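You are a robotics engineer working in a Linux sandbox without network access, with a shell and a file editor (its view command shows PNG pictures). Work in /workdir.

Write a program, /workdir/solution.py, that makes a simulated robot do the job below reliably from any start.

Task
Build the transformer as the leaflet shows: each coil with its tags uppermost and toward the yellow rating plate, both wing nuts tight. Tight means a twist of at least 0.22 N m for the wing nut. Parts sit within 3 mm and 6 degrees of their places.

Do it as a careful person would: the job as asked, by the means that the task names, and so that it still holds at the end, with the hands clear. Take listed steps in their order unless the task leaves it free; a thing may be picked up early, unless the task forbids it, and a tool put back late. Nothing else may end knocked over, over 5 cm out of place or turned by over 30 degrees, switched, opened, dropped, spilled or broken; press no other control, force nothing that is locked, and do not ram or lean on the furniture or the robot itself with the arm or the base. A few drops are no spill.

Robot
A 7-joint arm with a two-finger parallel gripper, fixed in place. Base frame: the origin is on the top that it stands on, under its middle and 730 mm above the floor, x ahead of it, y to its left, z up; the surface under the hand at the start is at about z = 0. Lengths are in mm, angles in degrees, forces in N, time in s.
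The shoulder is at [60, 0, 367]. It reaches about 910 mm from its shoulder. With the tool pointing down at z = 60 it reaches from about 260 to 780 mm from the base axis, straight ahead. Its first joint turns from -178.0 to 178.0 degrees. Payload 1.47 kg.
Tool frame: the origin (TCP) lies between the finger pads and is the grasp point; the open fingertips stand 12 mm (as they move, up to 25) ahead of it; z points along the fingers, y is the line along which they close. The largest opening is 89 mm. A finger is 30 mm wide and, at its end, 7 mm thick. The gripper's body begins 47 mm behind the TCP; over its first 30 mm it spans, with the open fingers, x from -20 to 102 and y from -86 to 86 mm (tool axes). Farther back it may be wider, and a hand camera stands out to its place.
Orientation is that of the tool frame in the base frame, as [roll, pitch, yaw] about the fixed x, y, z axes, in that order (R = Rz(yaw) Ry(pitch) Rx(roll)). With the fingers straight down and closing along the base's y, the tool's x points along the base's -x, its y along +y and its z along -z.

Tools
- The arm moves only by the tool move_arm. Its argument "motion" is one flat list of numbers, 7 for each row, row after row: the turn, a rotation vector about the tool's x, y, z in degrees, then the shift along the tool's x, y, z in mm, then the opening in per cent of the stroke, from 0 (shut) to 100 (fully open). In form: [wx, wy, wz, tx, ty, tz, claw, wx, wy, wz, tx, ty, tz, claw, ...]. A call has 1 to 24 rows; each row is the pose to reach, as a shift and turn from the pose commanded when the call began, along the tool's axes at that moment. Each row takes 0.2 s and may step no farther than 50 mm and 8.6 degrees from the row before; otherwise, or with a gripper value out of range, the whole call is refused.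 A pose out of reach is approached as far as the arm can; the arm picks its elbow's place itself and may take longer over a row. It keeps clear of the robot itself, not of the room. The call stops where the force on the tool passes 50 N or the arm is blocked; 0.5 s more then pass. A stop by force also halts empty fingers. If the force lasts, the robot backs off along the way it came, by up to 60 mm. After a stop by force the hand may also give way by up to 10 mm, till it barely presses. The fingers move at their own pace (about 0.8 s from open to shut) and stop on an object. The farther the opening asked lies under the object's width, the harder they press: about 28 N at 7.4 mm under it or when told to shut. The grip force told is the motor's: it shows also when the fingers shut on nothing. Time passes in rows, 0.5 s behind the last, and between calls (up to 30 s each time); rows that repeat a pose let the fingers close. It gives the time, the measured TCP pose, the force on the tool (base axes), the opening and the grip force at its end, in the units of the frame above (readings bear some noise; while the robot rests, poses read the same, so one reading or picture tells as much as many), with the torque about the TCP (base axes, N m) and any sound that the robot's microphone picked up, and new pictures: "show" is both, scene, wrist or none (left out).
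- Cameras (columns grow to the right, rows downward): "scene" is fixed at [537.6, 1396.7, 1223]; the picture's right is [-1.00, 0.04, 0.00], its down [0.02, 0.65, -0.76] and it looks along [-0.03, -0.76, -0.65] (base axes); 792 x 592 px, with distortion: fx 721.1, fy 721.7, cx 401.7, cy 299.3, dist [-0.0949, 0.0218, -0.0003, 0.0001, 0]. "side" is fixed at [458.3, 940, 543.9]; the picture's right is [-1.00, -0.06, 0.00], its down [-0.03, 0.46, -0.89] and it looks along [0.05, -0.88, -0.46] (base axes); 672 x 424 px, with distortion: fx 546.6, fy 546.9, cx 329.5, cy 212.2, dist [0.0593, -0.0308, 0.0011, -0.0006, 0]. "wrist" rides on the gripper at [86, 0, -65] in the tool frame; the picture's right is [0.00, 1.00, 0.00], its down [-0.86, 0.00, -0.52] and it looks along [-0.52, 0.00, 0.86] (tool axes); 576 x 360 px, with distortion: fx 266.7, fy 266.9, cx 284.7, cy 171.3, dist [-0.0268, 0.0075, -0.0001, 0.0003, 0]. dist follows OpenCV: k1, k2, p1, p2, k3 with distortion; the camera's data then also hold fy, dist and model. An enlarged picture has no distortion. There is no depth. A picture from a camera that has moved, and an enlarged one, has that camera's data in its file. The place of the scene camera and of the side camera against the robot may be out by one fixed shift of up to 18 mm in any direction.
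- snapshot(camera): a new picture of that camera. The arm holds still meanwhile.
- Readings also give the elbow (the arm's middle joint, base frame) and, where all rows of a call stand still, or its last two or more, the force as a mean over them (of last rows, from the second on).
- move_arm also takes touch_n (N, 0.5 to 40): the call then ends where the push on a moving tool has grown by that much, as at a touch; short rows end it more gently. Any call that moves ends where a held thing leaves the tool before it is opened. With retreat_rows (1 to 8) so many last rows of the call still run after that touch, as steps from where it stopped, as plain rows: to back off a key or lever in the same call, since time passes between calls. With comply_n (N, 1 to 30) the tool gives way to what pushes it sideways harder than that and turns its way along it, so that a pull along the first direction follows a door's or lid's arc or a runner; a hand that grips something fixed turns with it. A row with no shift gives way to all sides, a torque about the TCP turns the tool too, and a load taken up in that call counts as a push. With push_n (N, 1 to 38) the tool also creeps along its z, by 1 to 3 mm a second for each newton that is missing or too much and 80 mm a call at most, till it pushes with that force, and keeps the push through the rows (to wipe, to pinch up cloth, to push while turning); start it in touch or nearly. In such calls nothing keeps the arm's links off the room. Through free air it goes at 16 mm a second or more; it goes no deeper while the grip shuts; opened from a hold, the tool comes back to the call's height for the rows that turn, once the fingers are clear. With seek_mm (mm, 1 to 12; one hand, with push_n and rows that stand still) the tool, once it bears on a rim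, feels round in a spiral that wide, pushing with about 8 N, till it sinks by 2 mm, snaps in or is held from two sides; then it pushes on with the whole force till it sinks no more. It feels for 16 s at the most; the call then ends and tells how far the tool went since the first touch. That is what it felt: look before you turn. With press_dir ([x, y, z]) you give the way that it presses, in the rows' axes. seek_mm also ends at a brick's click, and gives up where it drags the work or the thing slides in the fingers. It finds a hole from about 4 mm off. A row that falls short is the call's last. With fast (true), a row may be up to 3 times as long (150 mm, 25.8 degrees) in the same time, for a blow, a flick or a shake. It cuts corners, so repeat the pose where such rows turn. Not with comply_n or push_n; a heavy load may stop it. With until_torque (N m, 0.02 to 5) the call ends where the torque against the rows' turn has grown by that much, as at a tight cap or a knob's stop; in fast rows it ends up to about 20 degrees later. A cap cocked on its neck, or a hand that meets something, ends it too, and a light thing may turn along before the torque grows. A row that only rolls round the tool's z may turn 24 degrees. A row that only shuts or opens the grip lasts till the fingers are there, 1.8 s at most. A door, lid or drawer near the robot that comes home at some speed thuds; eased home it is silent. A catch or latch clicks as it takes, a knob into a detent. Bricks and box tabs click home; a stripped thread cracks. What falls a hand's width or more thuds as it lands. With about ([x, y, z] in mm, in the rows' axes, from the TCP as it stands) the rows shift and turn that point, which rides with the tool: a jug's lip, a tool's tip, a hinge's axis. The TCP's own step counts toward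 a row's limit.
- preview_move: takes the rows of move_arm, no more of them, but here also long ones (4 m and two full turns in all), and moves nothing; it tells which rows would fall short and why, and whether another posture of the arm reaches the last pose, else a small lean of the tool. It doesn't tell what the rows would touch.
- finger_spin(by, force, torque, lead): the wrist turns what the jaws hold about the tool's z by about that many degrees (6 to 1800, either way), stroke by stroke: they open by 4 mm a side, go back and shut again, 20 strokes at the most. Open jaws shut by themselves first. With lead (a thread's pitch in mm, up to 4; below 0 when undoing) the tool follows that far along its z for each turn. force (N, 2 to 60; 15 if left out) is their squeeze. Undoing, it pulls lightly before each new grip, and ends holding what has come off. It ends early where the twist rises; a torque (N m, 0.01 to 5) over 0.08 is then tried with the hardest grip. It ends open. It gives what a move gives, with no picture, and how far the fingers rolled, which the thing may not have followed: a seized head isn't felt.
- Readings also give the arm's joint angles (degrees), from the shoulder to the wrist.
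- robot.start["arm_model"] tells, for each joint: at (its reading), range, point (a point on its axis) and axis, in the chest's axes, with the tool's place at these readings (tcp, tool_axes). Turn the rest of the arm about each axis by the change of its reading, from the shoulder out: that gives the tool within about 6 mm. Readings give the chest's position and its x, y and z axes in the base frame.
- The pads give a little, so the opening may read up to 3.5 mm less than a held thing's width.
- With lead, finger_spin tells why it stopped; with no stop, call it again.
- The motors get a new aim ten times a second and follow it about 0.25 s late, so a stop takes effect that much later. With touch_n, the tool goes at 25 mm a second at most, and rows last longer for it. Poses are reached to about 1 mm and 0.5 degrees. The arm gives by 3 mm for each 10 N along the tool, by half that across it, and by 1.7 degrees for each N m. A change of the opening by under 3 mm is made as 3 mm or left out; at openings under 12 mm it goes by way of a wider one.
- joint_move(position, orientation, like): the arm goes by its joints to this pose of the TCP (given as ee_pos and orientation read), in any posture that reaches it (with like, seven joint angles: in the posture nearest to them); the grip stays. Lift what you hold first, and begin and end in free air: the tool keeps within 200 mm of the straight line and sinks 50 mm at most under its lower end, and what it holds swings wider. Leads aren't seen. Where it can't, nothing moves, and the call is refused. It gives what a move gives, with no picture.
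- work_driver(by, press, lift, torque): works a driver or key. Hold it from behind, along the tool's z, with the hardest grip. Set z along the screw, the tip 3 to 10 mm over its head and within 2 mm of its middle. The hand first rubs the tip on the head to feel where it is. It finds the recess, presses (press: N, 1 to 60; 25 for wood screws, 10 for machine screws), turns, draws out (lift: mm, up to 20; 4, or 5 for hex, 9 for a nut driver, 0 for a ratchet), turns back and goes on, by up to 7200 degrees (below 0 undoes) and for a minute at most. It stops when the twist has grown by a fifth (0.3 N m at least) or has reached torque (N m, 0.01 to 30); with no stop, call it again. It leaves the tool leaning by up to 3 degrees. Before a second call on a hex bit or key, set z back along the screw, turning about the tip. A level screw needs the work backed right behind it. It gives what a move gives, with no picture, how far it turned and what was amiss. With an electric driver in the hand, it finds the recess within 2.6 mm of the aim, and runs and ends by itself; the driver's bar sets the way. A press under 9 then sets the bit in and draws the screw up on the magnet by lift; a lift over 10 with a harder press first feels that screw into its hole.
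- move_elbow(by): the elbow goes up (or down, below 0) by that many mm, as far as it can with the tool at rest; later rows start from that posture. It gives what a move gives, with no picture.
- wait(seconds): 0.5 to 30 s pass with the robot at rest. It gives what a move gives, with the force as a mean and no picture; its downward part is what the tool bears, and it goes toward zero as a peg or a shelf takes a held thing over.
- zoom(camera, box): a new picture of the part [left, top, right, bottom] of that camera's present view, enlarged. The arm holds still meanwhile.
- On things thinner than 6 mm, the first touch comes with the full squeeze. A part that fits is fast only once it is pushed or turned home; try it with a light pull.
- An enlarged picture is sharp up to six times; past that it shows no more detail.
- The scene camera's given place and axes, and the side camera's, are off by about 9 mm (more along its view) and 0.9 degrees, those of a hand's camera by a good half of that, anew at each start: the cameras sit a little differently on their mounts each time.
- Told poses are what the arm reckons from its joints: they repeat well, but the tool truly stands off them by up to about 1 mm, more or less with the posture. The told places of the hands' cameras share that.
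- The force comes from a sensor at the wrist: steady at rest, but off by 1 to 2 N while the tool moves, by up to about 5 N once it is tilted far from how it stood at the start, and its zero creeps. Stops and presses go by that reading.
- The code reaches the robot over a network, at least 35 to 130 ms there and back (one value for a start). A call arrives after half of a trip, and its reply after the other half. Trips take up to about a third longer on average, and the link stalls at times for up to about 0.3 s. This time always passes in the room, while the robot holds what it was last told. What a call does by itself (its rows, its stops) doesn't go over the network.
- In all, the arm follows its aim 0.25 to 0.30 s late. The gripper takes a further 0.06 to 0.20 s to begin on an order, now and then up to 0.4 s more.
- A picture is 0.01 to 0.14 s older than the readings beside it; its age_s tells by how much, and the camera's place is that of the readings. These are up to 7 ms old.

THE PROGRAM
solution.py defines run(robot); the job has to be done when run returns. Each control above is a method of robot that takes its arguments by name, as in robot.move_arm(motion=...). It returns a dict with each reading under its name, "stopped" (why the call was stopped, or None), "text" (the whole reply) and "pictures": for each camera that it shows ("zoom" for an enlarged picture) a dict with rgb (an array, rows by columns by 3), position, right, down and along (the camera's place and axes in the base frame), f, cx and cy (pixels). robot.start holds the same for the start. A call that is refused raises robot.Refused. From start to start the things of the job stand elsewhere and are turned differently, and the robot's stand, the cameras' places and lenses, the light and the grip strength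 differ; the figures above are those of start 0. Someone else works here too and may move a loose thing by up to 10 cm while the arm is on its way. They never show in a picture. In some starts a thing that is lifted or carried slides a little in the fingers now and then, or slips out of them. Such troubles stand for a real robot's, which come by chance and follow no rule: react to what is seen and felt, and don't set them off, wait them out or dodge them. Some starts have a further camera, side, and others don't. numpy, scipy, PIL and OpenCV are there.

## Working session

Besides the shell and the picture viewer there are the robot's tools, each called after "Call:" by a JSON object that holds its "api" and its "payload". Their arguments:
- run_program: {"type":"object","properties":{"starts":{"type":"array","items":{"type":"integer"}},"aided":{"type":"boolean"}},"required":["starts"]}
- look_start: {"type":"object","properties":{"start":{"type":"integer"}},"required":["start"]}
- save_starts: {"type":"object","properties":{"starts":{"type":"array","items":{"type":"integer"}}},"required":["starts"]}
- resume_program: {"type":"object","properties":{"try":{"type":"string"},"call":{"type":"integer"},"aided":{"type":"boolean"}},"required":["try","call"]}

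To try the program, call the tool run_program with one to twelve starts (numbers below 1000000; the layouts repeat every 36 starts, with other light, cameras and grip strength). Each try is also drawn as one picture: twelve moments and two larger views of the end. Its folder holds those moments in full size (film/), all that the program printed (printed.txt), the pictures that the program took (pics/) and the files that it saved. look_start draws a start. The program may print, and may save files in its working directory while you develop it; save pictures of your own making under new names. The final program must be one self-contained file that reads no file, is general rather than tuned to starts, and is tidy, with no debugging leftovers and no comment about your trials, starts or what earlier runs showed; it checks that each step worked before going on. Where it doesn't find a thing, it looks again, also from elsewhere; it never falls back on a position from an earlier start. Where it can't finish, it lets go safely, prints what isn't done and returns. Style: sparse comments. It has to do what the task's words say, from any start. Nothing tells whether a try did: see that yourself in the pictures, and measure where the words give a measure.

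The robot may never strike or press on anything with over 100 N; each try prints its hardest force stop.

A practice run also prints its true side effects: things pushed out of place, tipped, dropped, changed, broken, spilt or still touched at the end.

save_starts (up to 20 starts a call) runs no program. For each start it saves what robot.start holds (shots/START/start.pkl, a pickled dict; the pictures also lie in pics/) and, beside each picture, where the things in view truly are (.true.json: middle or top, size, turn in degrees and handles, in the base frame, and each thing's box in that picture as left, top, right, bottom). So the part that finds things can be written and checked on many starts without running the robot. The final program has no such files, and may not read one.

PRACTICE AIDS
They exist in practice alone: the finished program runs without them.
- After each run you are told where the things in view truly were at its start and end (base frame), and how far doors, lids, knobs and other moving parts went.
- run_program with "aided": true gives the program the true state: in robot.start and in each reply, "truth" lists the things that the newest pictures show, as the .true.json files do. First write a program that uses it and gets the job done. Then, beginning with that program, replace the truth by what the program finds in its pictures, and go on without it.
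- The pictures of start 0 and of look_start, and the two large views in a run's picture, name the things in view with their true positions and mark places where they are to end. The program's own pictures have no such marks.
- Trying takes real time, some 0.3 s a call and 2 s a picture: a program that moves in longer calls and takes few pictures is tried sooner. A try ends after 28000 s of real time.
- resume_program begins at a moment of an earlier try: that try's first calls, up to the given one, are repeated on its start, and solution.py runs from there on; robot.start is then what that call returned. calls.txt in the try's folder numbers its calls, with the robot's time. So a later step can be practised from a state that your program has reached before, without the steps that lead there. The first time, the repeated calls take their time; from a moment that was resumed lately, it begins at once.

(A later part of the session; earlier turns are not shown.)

View /workdir/v/a.png

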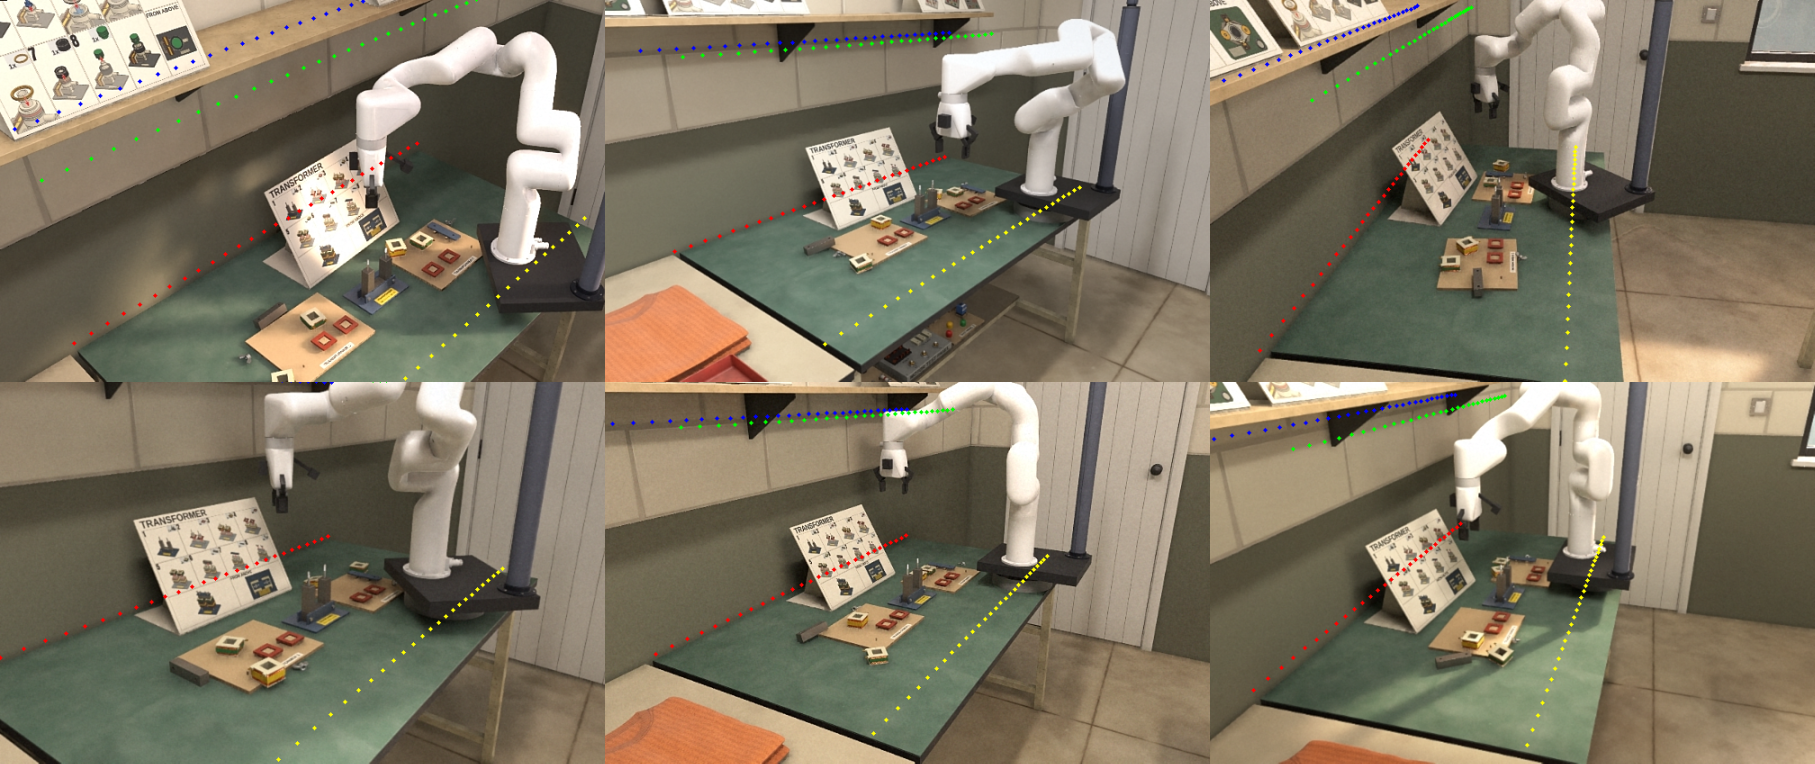

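View /workdir/v/b.png

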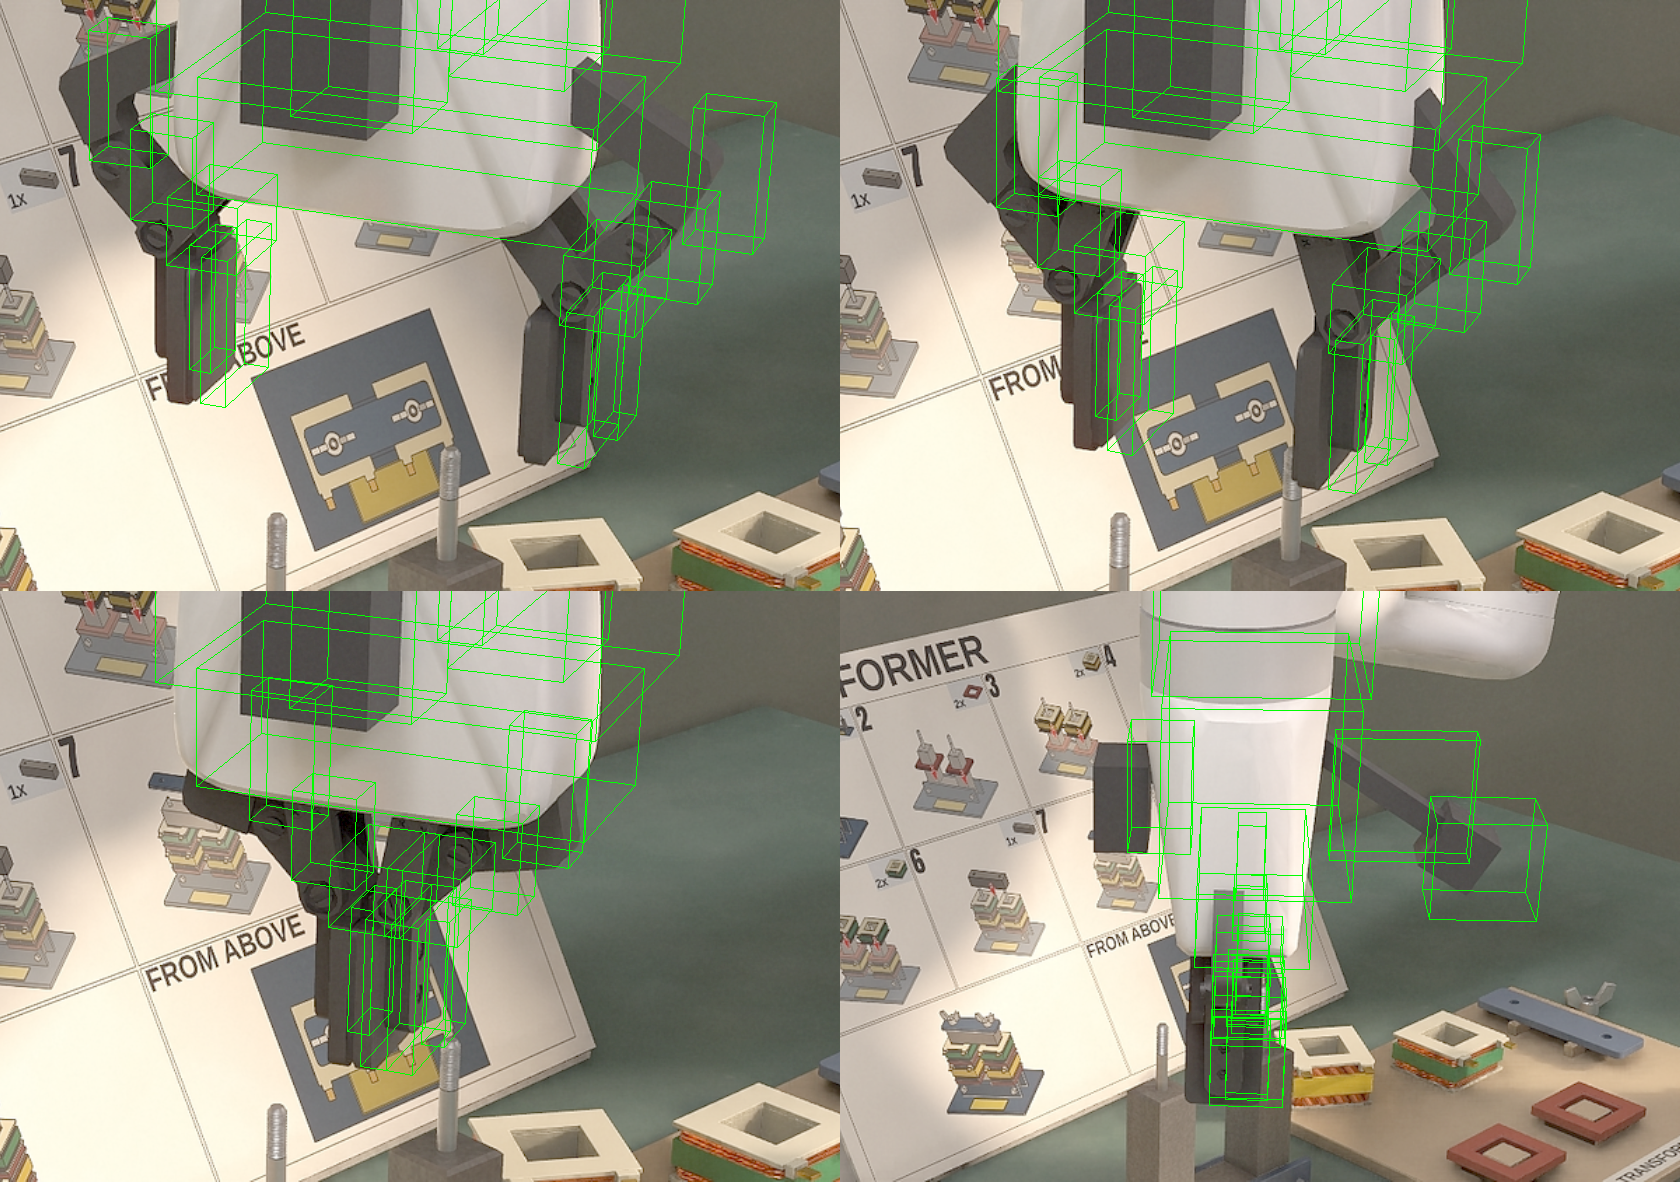

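```bash
cd /workdir && ls -la . src runs v | head -150
```

```text
.:
total 148
drwxr-xr-x  8 agent agent  4096 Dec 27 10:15 .
drwxr-xr-x 22 root  root   4096 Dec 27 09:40 ..
-rw-r--r--  1 agent agent  5921 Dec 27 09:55 base.py
-rw-r--r--  1 agent agent  6644 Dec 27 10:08 base2.py
-rw-r--r--  1 agent agent  2778 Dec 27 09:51 explib.py
-rw-r--r--  1 agent agent  1197 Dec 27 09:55 explib2.py
-rw-r--r--  1 agent agent  1072 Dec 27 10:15 grip.py
-rw-r--r--  1 agent agent  2702 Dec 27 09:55 kin.py
-rw-r--r--  1 agent agent  3318 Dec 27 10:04 meas.py
-rw-r--r--  1 agent agent  1472 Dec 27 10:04 meas2.py
-rw-r--r--  1 agent agent   920 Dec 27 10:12 meas3.py
-rw-r--r--  1 agent agent   627 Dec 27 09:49 mont.py
drwxr-xr-x  2 agent agent  4096 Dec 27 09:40 pics
-rw-r--r--  1 agent agent  1245 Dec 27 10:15 room.py
drwxr-xr-x  9 agent agent  4096 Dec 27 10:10 runs
-rw-r--r--  1 agent agent  2299 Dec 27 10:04 shapes0.py
drwxr-xr-x 38 agent agent  4096 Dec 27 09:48 shots
-rw-r--r--  1 agent agent  7412 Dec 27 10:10 solution.py
drwxr-xr-x  2 agent agent  4096 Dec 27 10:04 src
drwxr-xr-x  3 agent agent  4096 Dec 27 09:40 start0
-rw-r--r--  1 agent agent   781 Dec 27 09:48 tab.py
-rw-r--r--  1 agent agent 35797 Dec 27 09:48 tab.txt
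drwxr-xr-x  2 agent agent  4096 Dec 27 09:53 v
-rw-r--r--  1 agent agent  4367 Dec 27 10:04 vis0.py

runs:
total 36
drwxr-xr-x 9 agent agent 4096 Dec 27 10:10 .
drwxr-xr-x 8 agent agent 4096 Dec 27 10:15 ..
drwxr-xr-x 3 agent agent 4096 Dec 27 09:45 002_start1
drwxr-xr-x 4 agent agent 4096 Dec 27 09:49 004_start0
drwxr-xr-x 4 agent agent 4096 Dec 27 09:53 005_start0
drwxr-xr-x 4 agent agent 4096 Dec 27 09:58 006_start0
drwxr-xr-x 4 agent agent 4096 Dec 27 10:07 007_start0
drwxr-xr-x 3 agent agent 4096 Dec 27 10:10 008_start0
drwxr-xr-x 4 agent agent 4096 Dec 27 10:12 009_start0

src:
total 12
drwxr-xr-x 2 agent agent 4096 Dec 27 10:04 .
drwxr-xr-x 8 agent agent 4096 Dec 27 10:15 ..
-rw-r--r-- 1 agent agent 2085 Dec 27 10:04 a_geom.py

v:
total 6852
drwxr-xr-x 2 agent agent    4096 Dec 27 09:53 .
drwxr-xr-x 8 agent agent    4096 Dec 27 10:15 ..
-rw-r--r-- 1 agent agent 2071996 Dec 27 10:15 a.png
-rw-r--r-- 1 agent agent 2628733 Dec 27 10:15 b.png
-rw-r--r-- 1 agent agent 2302835 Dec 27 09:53 c.png
```

```bash
cd /workdir && cat src/a_geom.py kin.py vis0.py shapes0.py
```

```text
"""Builds the transformer: collars, coils, yoke, strap and wing nuts.

Lengths are in mm, angles in degrees, poses are 4 x 4 matrices in the base frame.
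Things are found by fitting their edge models to pictures of the wrist camera.
"""
import itertools

import cv2
import numpy as np
from scipy.spatial import ConvexHull
from scipy.spatial.transform import Rotation

X, Y, Z = np.eye(3)


# ---------------------------------------------------------------- geometry

def rot(axis, degrees):
    """Rotation matrices about the x, y or z axis (0, 1, 2)."""
    a = np.radians(np.asarray(degrees, float))
    i, j = (axis + 1) % 3, (axis + 2) % 3
    R = np.zeros(a.shape + (3, 3))
    R[..., axis, axis] = 1
    R[..., i, i] = R[..., j, j] = np.cos(a)
    R[..., j, i] = np.sin(a)
    R[..., i, j] = -np.sin(a)
    return R


def pose(R=np.eye(3), p=(0, 0, 0)):
    T = np.eye(4)
    T[:3, :3], T[:3, 3] = R, p
    return T


def shift(x=0, y=0, z=0):
    return pose(p=(x, y, z))


def turn(axis, degrees):
    return pose(rot(axis, degrees))


def inverse(T):
    return pose(T[:3, :3].T, -T[:3, :3].T @ T[:3, 3])


def apply(T, points):
    return np.asarray(points, float) @ T[:3, :3].T + T[:3, 3]


def unit(v):
    v = np.asarray(v, float)
    return v / np.maximum(np.linalg.norm(v, axis=-1, keepdims=True), 1e-9)


def wrap(degrees):
    return (degrees + 180) % 360 - 180


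def heading(v):
    return np.degrees(np.arctan2(v[1], v[0]))


def angle(a, b):
    return np.degrees(np.arccos(np.clip(unit(a) @ unit(b), -1, 1)))


def rotvec(R):
    return Rotation.from_matrix(R).as_rotvec(degrees=True)


def from_rotvec(v):
    return Rotation.from_rotvec(v, degrees=True).as_matrix()


def gap(A, B):
    """Distance and angle between two poses."""
    return np.linalg.norm(A[:3, 3] - B[:3, 3]), np.linalg.norm(rotvec(A[:3, :3].T @ B[:3, :3]))


def between(A, B, t):
    R = A[:3, :3] @ from_rotvec(t * rotvec(A[:3, :3].T @ B[:3, :3]))
    return pose(R, (1 - t) * A[:3, 3] + t * B[:3, 3])


def corners(lo, hi):
    return np.array(list(itertools.product(*zip(lo, hi))), float)
import numpy as np
from scipy.spatial.transform import Rotation as Rot
SHOULDER=np.array([60,0,367.])
UPPER=np.array([52.5,0,293.]); FORE=np.array([-77.5,0,342.5]); HAND=np.array([-76,0,246.9])
QLO=np.array([-175,-116,-175,-3,-175,-95,-175.]); QHI=np.array([175,118,175,181,175,178,175.])
def rot(axis,deg):
    a=np.radians(np.asarray(deg,float)); c,s=np.cos(a),np.sin(a)
    R=np.zeros(a.shape+(3,3)); i,j=(axis+1)%3,(axis+2)%3
    R[...,axis,axis]=1; R[...,i,i]=c; R[...,j,j]=c; R[...,i,j]=-s; R[...,j,i]=s
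    return R
def fk(q):
    q=np.asarray(q,float)
    R3=rot(2,q[...,0])@rot(1,q[...,1])@rot(2,q[...,2]); elbow=SHOULDER+R3@UPPER
    R4=R3@rot(1,q[...,3]); wrist=elbow+R4@FORE
    R6=R4@rot(2,q[...,4])@rot(1,q[...,5])
    return wrist+R6@HAND,R6@rot(2,q[...,6]+180),elbow,wrist
def wrap(a): return (a+180)%360-180
def ik(p,R,step=3.0):
    q7=np.arange(-171,171.1,step)
    R6=R@rot(2,-q7-180); d=p-R6@HAND-SHOULDER; L=np.linalg.norm(d,axis=1)
    a,b=np.linalg.norm(UPPER),np.linalg.norm(FORE)
    c=(L*L-a*a-b*b)/(2*a*b); ok=np.abs(c)<1
    q7,R6,d,L,c=q7[ok],R6[ok],d[ok],L[ok],c[ok]
    q4=np.degrees(np.arccos(c)+np.arctan2(UPPER[0],UPPER[2])-np.arctan2(FORE[0],FORE[2]))
    d4=rot(1,-q4)@UPPER+FORE
    d6=np.einsum('nji,nj->ni',R6,d)
    s5=-d6[:,1]/d4[:,0]; ok=np.abs(s5)<1
    q7,R6,q4,d4,d6,s5=q7[ok],R6[ok],q4[ok],d4[ok],d6[ok],s5[ok]
    out=[]
    for q5 in (np.degrees(np.arcsin(s5)),wrap(180-np.degrees(np.arcsin(s5)))):
        x5=d4[:,0]*np.cos(np.radians(q5))
        q6=wrap(np.degrees(np.arctan2(x5,d4[:,2])-np.arctan2(d6[:,0],d6[:,2])))
        R3=R6@rot(1,-q6)@rot(2,-q5)@rot(1,-q4)
        q2=np.degrees(np.arccos(np.clip(R3[:,2,2],-1,1)))
        q1=np.degrees(np.arctan2(R3[:,1,2],R3[:,0,2])); q3=np.degrees(np.arctan2(R3[:,2,1],-R3[:,2,0]))
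        out+=[np.c_[q1,q2,q3,q4,q5,q6,q7],np.c_[wrap(q1+180),-q2,wrap(q3+180),q4,q5,q6,q7]]
    Q=np.concatenate(out)
    return Q[np.all((Q>QLO+3)&(Q<QHI-3),axis=1)]
if __name__=='__main__':
    import pickle,time
    np.set_printoptions(precision=1,suppress=True,linewidth=150)
    for s in (0,1,3,12,17,28):
        d=pickle.load(open(f'shots/{s}/start.pkl','rb')); m=d['arm_model']
        p,R,e,w=fk(m['at'])
        t=time.time();Q=ik(p,R);t=time.time()-t
        print(p-d['ee_pos'],Rot.from_matrix(R.T@Rot.from_euler('xyz',d['orientation'],degrees=True).as_matrix()).as_rotvec(degrees=True),len(Q),np.abs(fk(Q)[0]-p).max(),Q[np.argmin(np.abs(Q-m['at']).max(1))],m['at'],t)
    from explib import down
    for P in ([450,0,100],[700,0,30],[250,0,30]):
      for yaw in (0,10,20,45,90,180):
        Q=ik(np.array(P,float),down(yaw)); e=fk(Q)[2]; k=np.argsort(-e[:,2])[:2]; print(P,yaw,len(Q),Q[k[0]],Q[k[1]],e[k[0]])
exec(open('/workdir/src/a_geom.py').read())
class Shape:
    def __init__(self, step):
        self.step=step; self.hulls=[]; self.points=np.zeros((0,3)); self.tangents=np.zeros((0,3)); self.tubes=[]; self.ids=[]
    def solid(self, points):
        eq=np.unique(np.round(ConvexHull(points).equations,4),axis=0)
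        self.hulls.append(np.resize(eq,(16,4)))
    def line(self,a,b):
        a,b=np.array(a,float),np.array(b,float); L=np.linalg.norm(b-a); n=int(L/self.step+0.513)
        t=(np.arange(n)[:,None]+0.5)/max(n,1)
        self.points=np.r_[self.points,a+t*(b-a)]; self.tangents=np.r_[self.tangents,np.tile((b-a)/L,(n,1))]
    def loop(self,P):
        for a,b in zip(P,np.roll(P,-1,0)): self.line(a,b)
    def rect(self,x0,x1,y0,y1,z): self.loop([(x0,y0,z),(x1,y0,z),(x1,y1,z),(x0,y1,z)])
    def prism(self,P,d):
        P=np.array(P,float); self.solid(np.r_[P,P+d]); self.loop(P); self.loop(P+d)
        for p in P: self.line(p,p+d)
    def box(self,x0,x1,y0,y1,z0,z1): self.prism([(x0,y0,z0),(x1,y0,z0),(x1,y1,z0),(x0,y1,z0)],Z*(z1-z0))
    def block(self,x0,x1,y0,y1,z0,z1): self.solid(corners((x0,y0,z0),(x1,y1,z1)))
    def circle(self,c,r,n=12):
        a=np.arange(n)*2*np.pi/n; u=np.c_[np.cos(a),np.sin(a),0*a]
        self.points=np.r_[self.points,c+r*u]; self.tangents=np.r_[self.tangents,np.cross(Z,u)]
    def tube(self,x,y,r,z0,z1,n=10):
        a=np.arange(12)*np.pi/6; P=np.c_[x+r*np.cos(a),y+r*np.sin(a),0*a]
        self.solid(np.r_[P+Z*z0,P+Z*z1]); self.tubes.append((x,y,r,np.linspace(z0,z1,n+2)[1:-1]))
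    def edges(self,eye):
        P,T=[self.points],[self.tangents]
        for x,y,r,zs in self.tubes:
            side=unit(np.cross(Z,eye-(x,y,0)))*r
            for s in (side,-side):
                P.append(np.outer(zs,Z)+(x,y,0)+s); T.append(np.tile(Z,(len(zs),1)))
        return np.concatenate(P),np.concatenate(T)
    def hides(self,eye,P,inset=0.2):
        if not self.hulls: return np.zeros(len(P),bool)
        H=np.array(self.hulls); a=np.einsum('kfi,ni->nkf',H[...,:3],P)+H[...,3]+inset; b=H[...,:3]@eye+H[...,3]+inset
        d=a-b; t=a/np.where(np.abs(d)<1e-9,1e-9,d)
        t0=np.where(d>=0,t,0).max(2); t1=np.where(d<0,t,1).min(2)
        return (np.maximum(t0,0)<np.minimum(t1,1)).any(1)
class Pic:
    def __init__(s,c):
        s.rgb=c['rgb']; s.f=c['f']; s.c=np.array([c['cx'],c['cy']])
        U,_,V=np.linalg.svd(np.c_[c['right'],c['down'],c['along']]); s.told=pose(U@V,c['position']); s.T=s.told
        L=np.log(cv2.GaussianBlur(s.rgb.astype(np.float32),(0,0),0.9)+20)
        s.gx=cv2.Sobel(L,-1,1,0)/8; s.gy=cv2.Sobel(L,-1,0,1)/8
    def project(s,P):
        C=apply(inverse(s.T),P); return s.c+s.f*C[...,:2]/C[...,2:],C[...,2]
    def response(s,uv,n):
        m=uv.astype(np.float32); gx=cv2.remap(s.gx,m,None,cv2.INTER_LINEAR); gy=cv2.remap(s.gy,m,None,cv2.INTER_LINEAR)
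        nx,ny=n[:,None,None,0],n[:,None,None,1]
        return np.linalg.norm(gx*nx+gy*ny,axis=2)-0.7*np.linalg.norm(gx*ny-gy*nx,axis=2)
def visible(shape,T,pic,others=()):
    eye=apply(inverse(T),pic.T[:3,3]); P,D=shape.edges(eye)
    uv,z=pic.project(apply(T,P)); h,w=pic.rgb.shape[:2]
    ok=(z>10)&(uv>3).all(1)&(uv<(w-4,h-4)).all(1)&~shape.hides(eye,P)
    for sh,To in others: ok&=~sh.hides(apply(inverse(To),pic.T[:3,3]),apply(inverse(To)@T,P),-0.7)
    t=pic.project(apply(T,P+0.1*D))[0]-uv; ok&=np.linalg.norm(t,axis=1)*z/pic.f>0.02
    t=unit(t); return ok,P,uv,np.c_[-t[:,1],t[:,0]],z
def measure(shape,T,pic,reach,others=()):
    ok,P,uv,n,z=visible(shape,T,pic,others); idx=np.where(ok)[0]; uv,n,z=uv[ok],n[ok],z[ok]
    if not len(idx): return idx,uv,n,np.zeros(0)
    sc=pic.f/np.median(z); m=int(max(3,reach*sc)); s=np.arange(-m,m+1.)
    r=pic.response(uv[:,None]+s[None,:,None]*n[:,None],n)
    a,b,c=r[:,:-2],r[:,1:-1],r[:,2:]; pk=(b>a)&(b>=c)&(b>0.008)
    pos=s[1:-1]+np.where(pk,0.5*(a-c)/np.minimum(a-2*b+c,-1e-9),0)
    w=np.where(pk,b/(np.abs(b)+0.05),0)*np.exp(-0.5*(pos/(0.5*m))**2)
    k=w.argmax(1); i=np.arange(len(k))
    return idx,uv+pos[i,k][:,None]*n,n,w[i,k]
def overlay(shape,T,pic,im=None,others=(),col=(0,255,255),k=1):
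    if im is None: im=cv2.resize(pic.rgb[...,::-1],None,fx=k,fy=k,interpolation=cv2.INTER_CUBIC)
    ok,P,uv,n,z=visible(shape,T,pic,others)
    for u in uv[ok]: cv2.circle(im,tuple(int(x) for x in np.round(((u+0.5)*k-0.5)*8)),8,col,-1,cv2.LINE_AA,3)
    return im
from vis0 import *
def core(d):
    s=Shape(4); g=d.get
    s.box(-d['bx'],d['bx'],-d['by'],d['by'],0,d['bz'])
    s.rect(-d['px'],d['px'],d['py0'],d['py1'],d['bz']+0.4)
    for sg in (-1,1):
        y=sorted([sg*d['leg'],sg*d['cy']]); s.box(-d['cx'],d['cx'],y[0],y[1],d['bz'],d['cz'])
        x=sg*d['sx']; l=d['leg']; c=d['ch']
        s.box(x-l,x+l,-l,l,d['bz'],d['lz']-c); s.rect(x-l+c,x+l-c,-l+c,l-c,d['lz'])
        s.tube(x,0,d['sr'],d['lz'],d['sz']-1.5); s.circle((x,0,d['sz']),d['tr'])
    s.block(-36,36,-12.5,12.5,0,d['cz']-1)
    return s
CORE=dict(bx=80,by=55,bz=6,px=35,py0=-51,py1=-23,leg=12.5,cy=16.5,cx=60,cz=32,sx=36,ch=1.5,lz=101,sr=3,sz=141,tr=2.2)
def collar(d):
    s=Shape(2.5); a,h,b=d['a'],d['h'],d['b']
    s.box(-a,a,-a,a,0,h); s.rect(-b,b,-b,b,h); return s
COLLAR=dict(a=24,h=6,b=14.3)
def coil(d):
    s=Shape(2.5); a,h,b=d['a'],d['h'],d['b']
    s.box(-a,a,-a,a,h-d['t'],h); s.box(-a,a,-a,a,0,d['t']); s.rect(-b,b,-b,b,h); s.box(-d['w'],d['w'],-d['w'],d['w'],h/2-d['bh'],h/2+d['bh'])
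    s.block(-23,23,-23,23,1,h-1)
    for sg in(-1,1):
        x=sg*d['tx']; s.box(x-d['kw'],x+d['kw'],-d['ky'],-a,h-d['kz1'],h-d['kz0']); s.box(x-d['tw'],x+d['tw'],-d['ty'],-d['ky'],h-d['tz']-0.8,h-d['tz'])
    return s
GREEN=dict(a=25,h=24,b=13.1,t=1.5,w=24,bh=5,tx=19,kw=4,ky=29,kz0=0.5,kz1=4.5,tw=2.75,ty=36,tz=2)
YELLOW=dict(GREEN,h=30,bh=6.5)
def yoke(d):
    s=Shape(2.5); s.box(-d['x'],d['x'],-d['y'],d['y'],0,d['h'])
    for sg in(-1,1): s.circle((sg*d['sx'],0,d['h']),d['r'])
    return s
YOKE=dict(x=48.5,y=12.5,h=24,sx=36,r=3.4)
def strap(d):
    s=Shape(2.5); x,y,h=d['x'],d['y'],d['h']; s.block(-x,x,-y,y,0,h)
    for sg in(-1,1):
        s.circle((sg*d['sx'],0,h),d['r'])
        for z in(0,h): s.line((-x+4,sg*y,z),(x-4,sg*y,z)); s.line((sg*x,-y+4,z),(sg*x,y-4,z))
    return s
STRAP=dict(x=56,y=15,h=5,sx=36,r=3.4)
def nut(d):
    s=Shape(1.0); s.tube(0,0,d['r'],0,d['h']); s.circle((0,0,0),d['r'],32); s.circle((0,0,d['h']),d['r'],32); s.circle((0,0,d['h']),d['hr'],16)
    for sg in(-1,1):
        s.prism([(sg*x,-d['t'],z) for x,z in [(5.5,d['z0']),(d['x1'],d['z1']),(d['x2'],d['z2']),(d['x3'],d['z3']),(d['x4'],d['z4']),(5.5,d['z5'])]],Y*2*d['t'])
    return s
NUT=dict(r=7.5,h=10.5,hr=3.3,t=1.8,z0=1.5,x1=15.5,z1=9,x2=19,z2=16,x3=18.5,z3=20,x4=12.5,z4=21,z5=10.5)
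```

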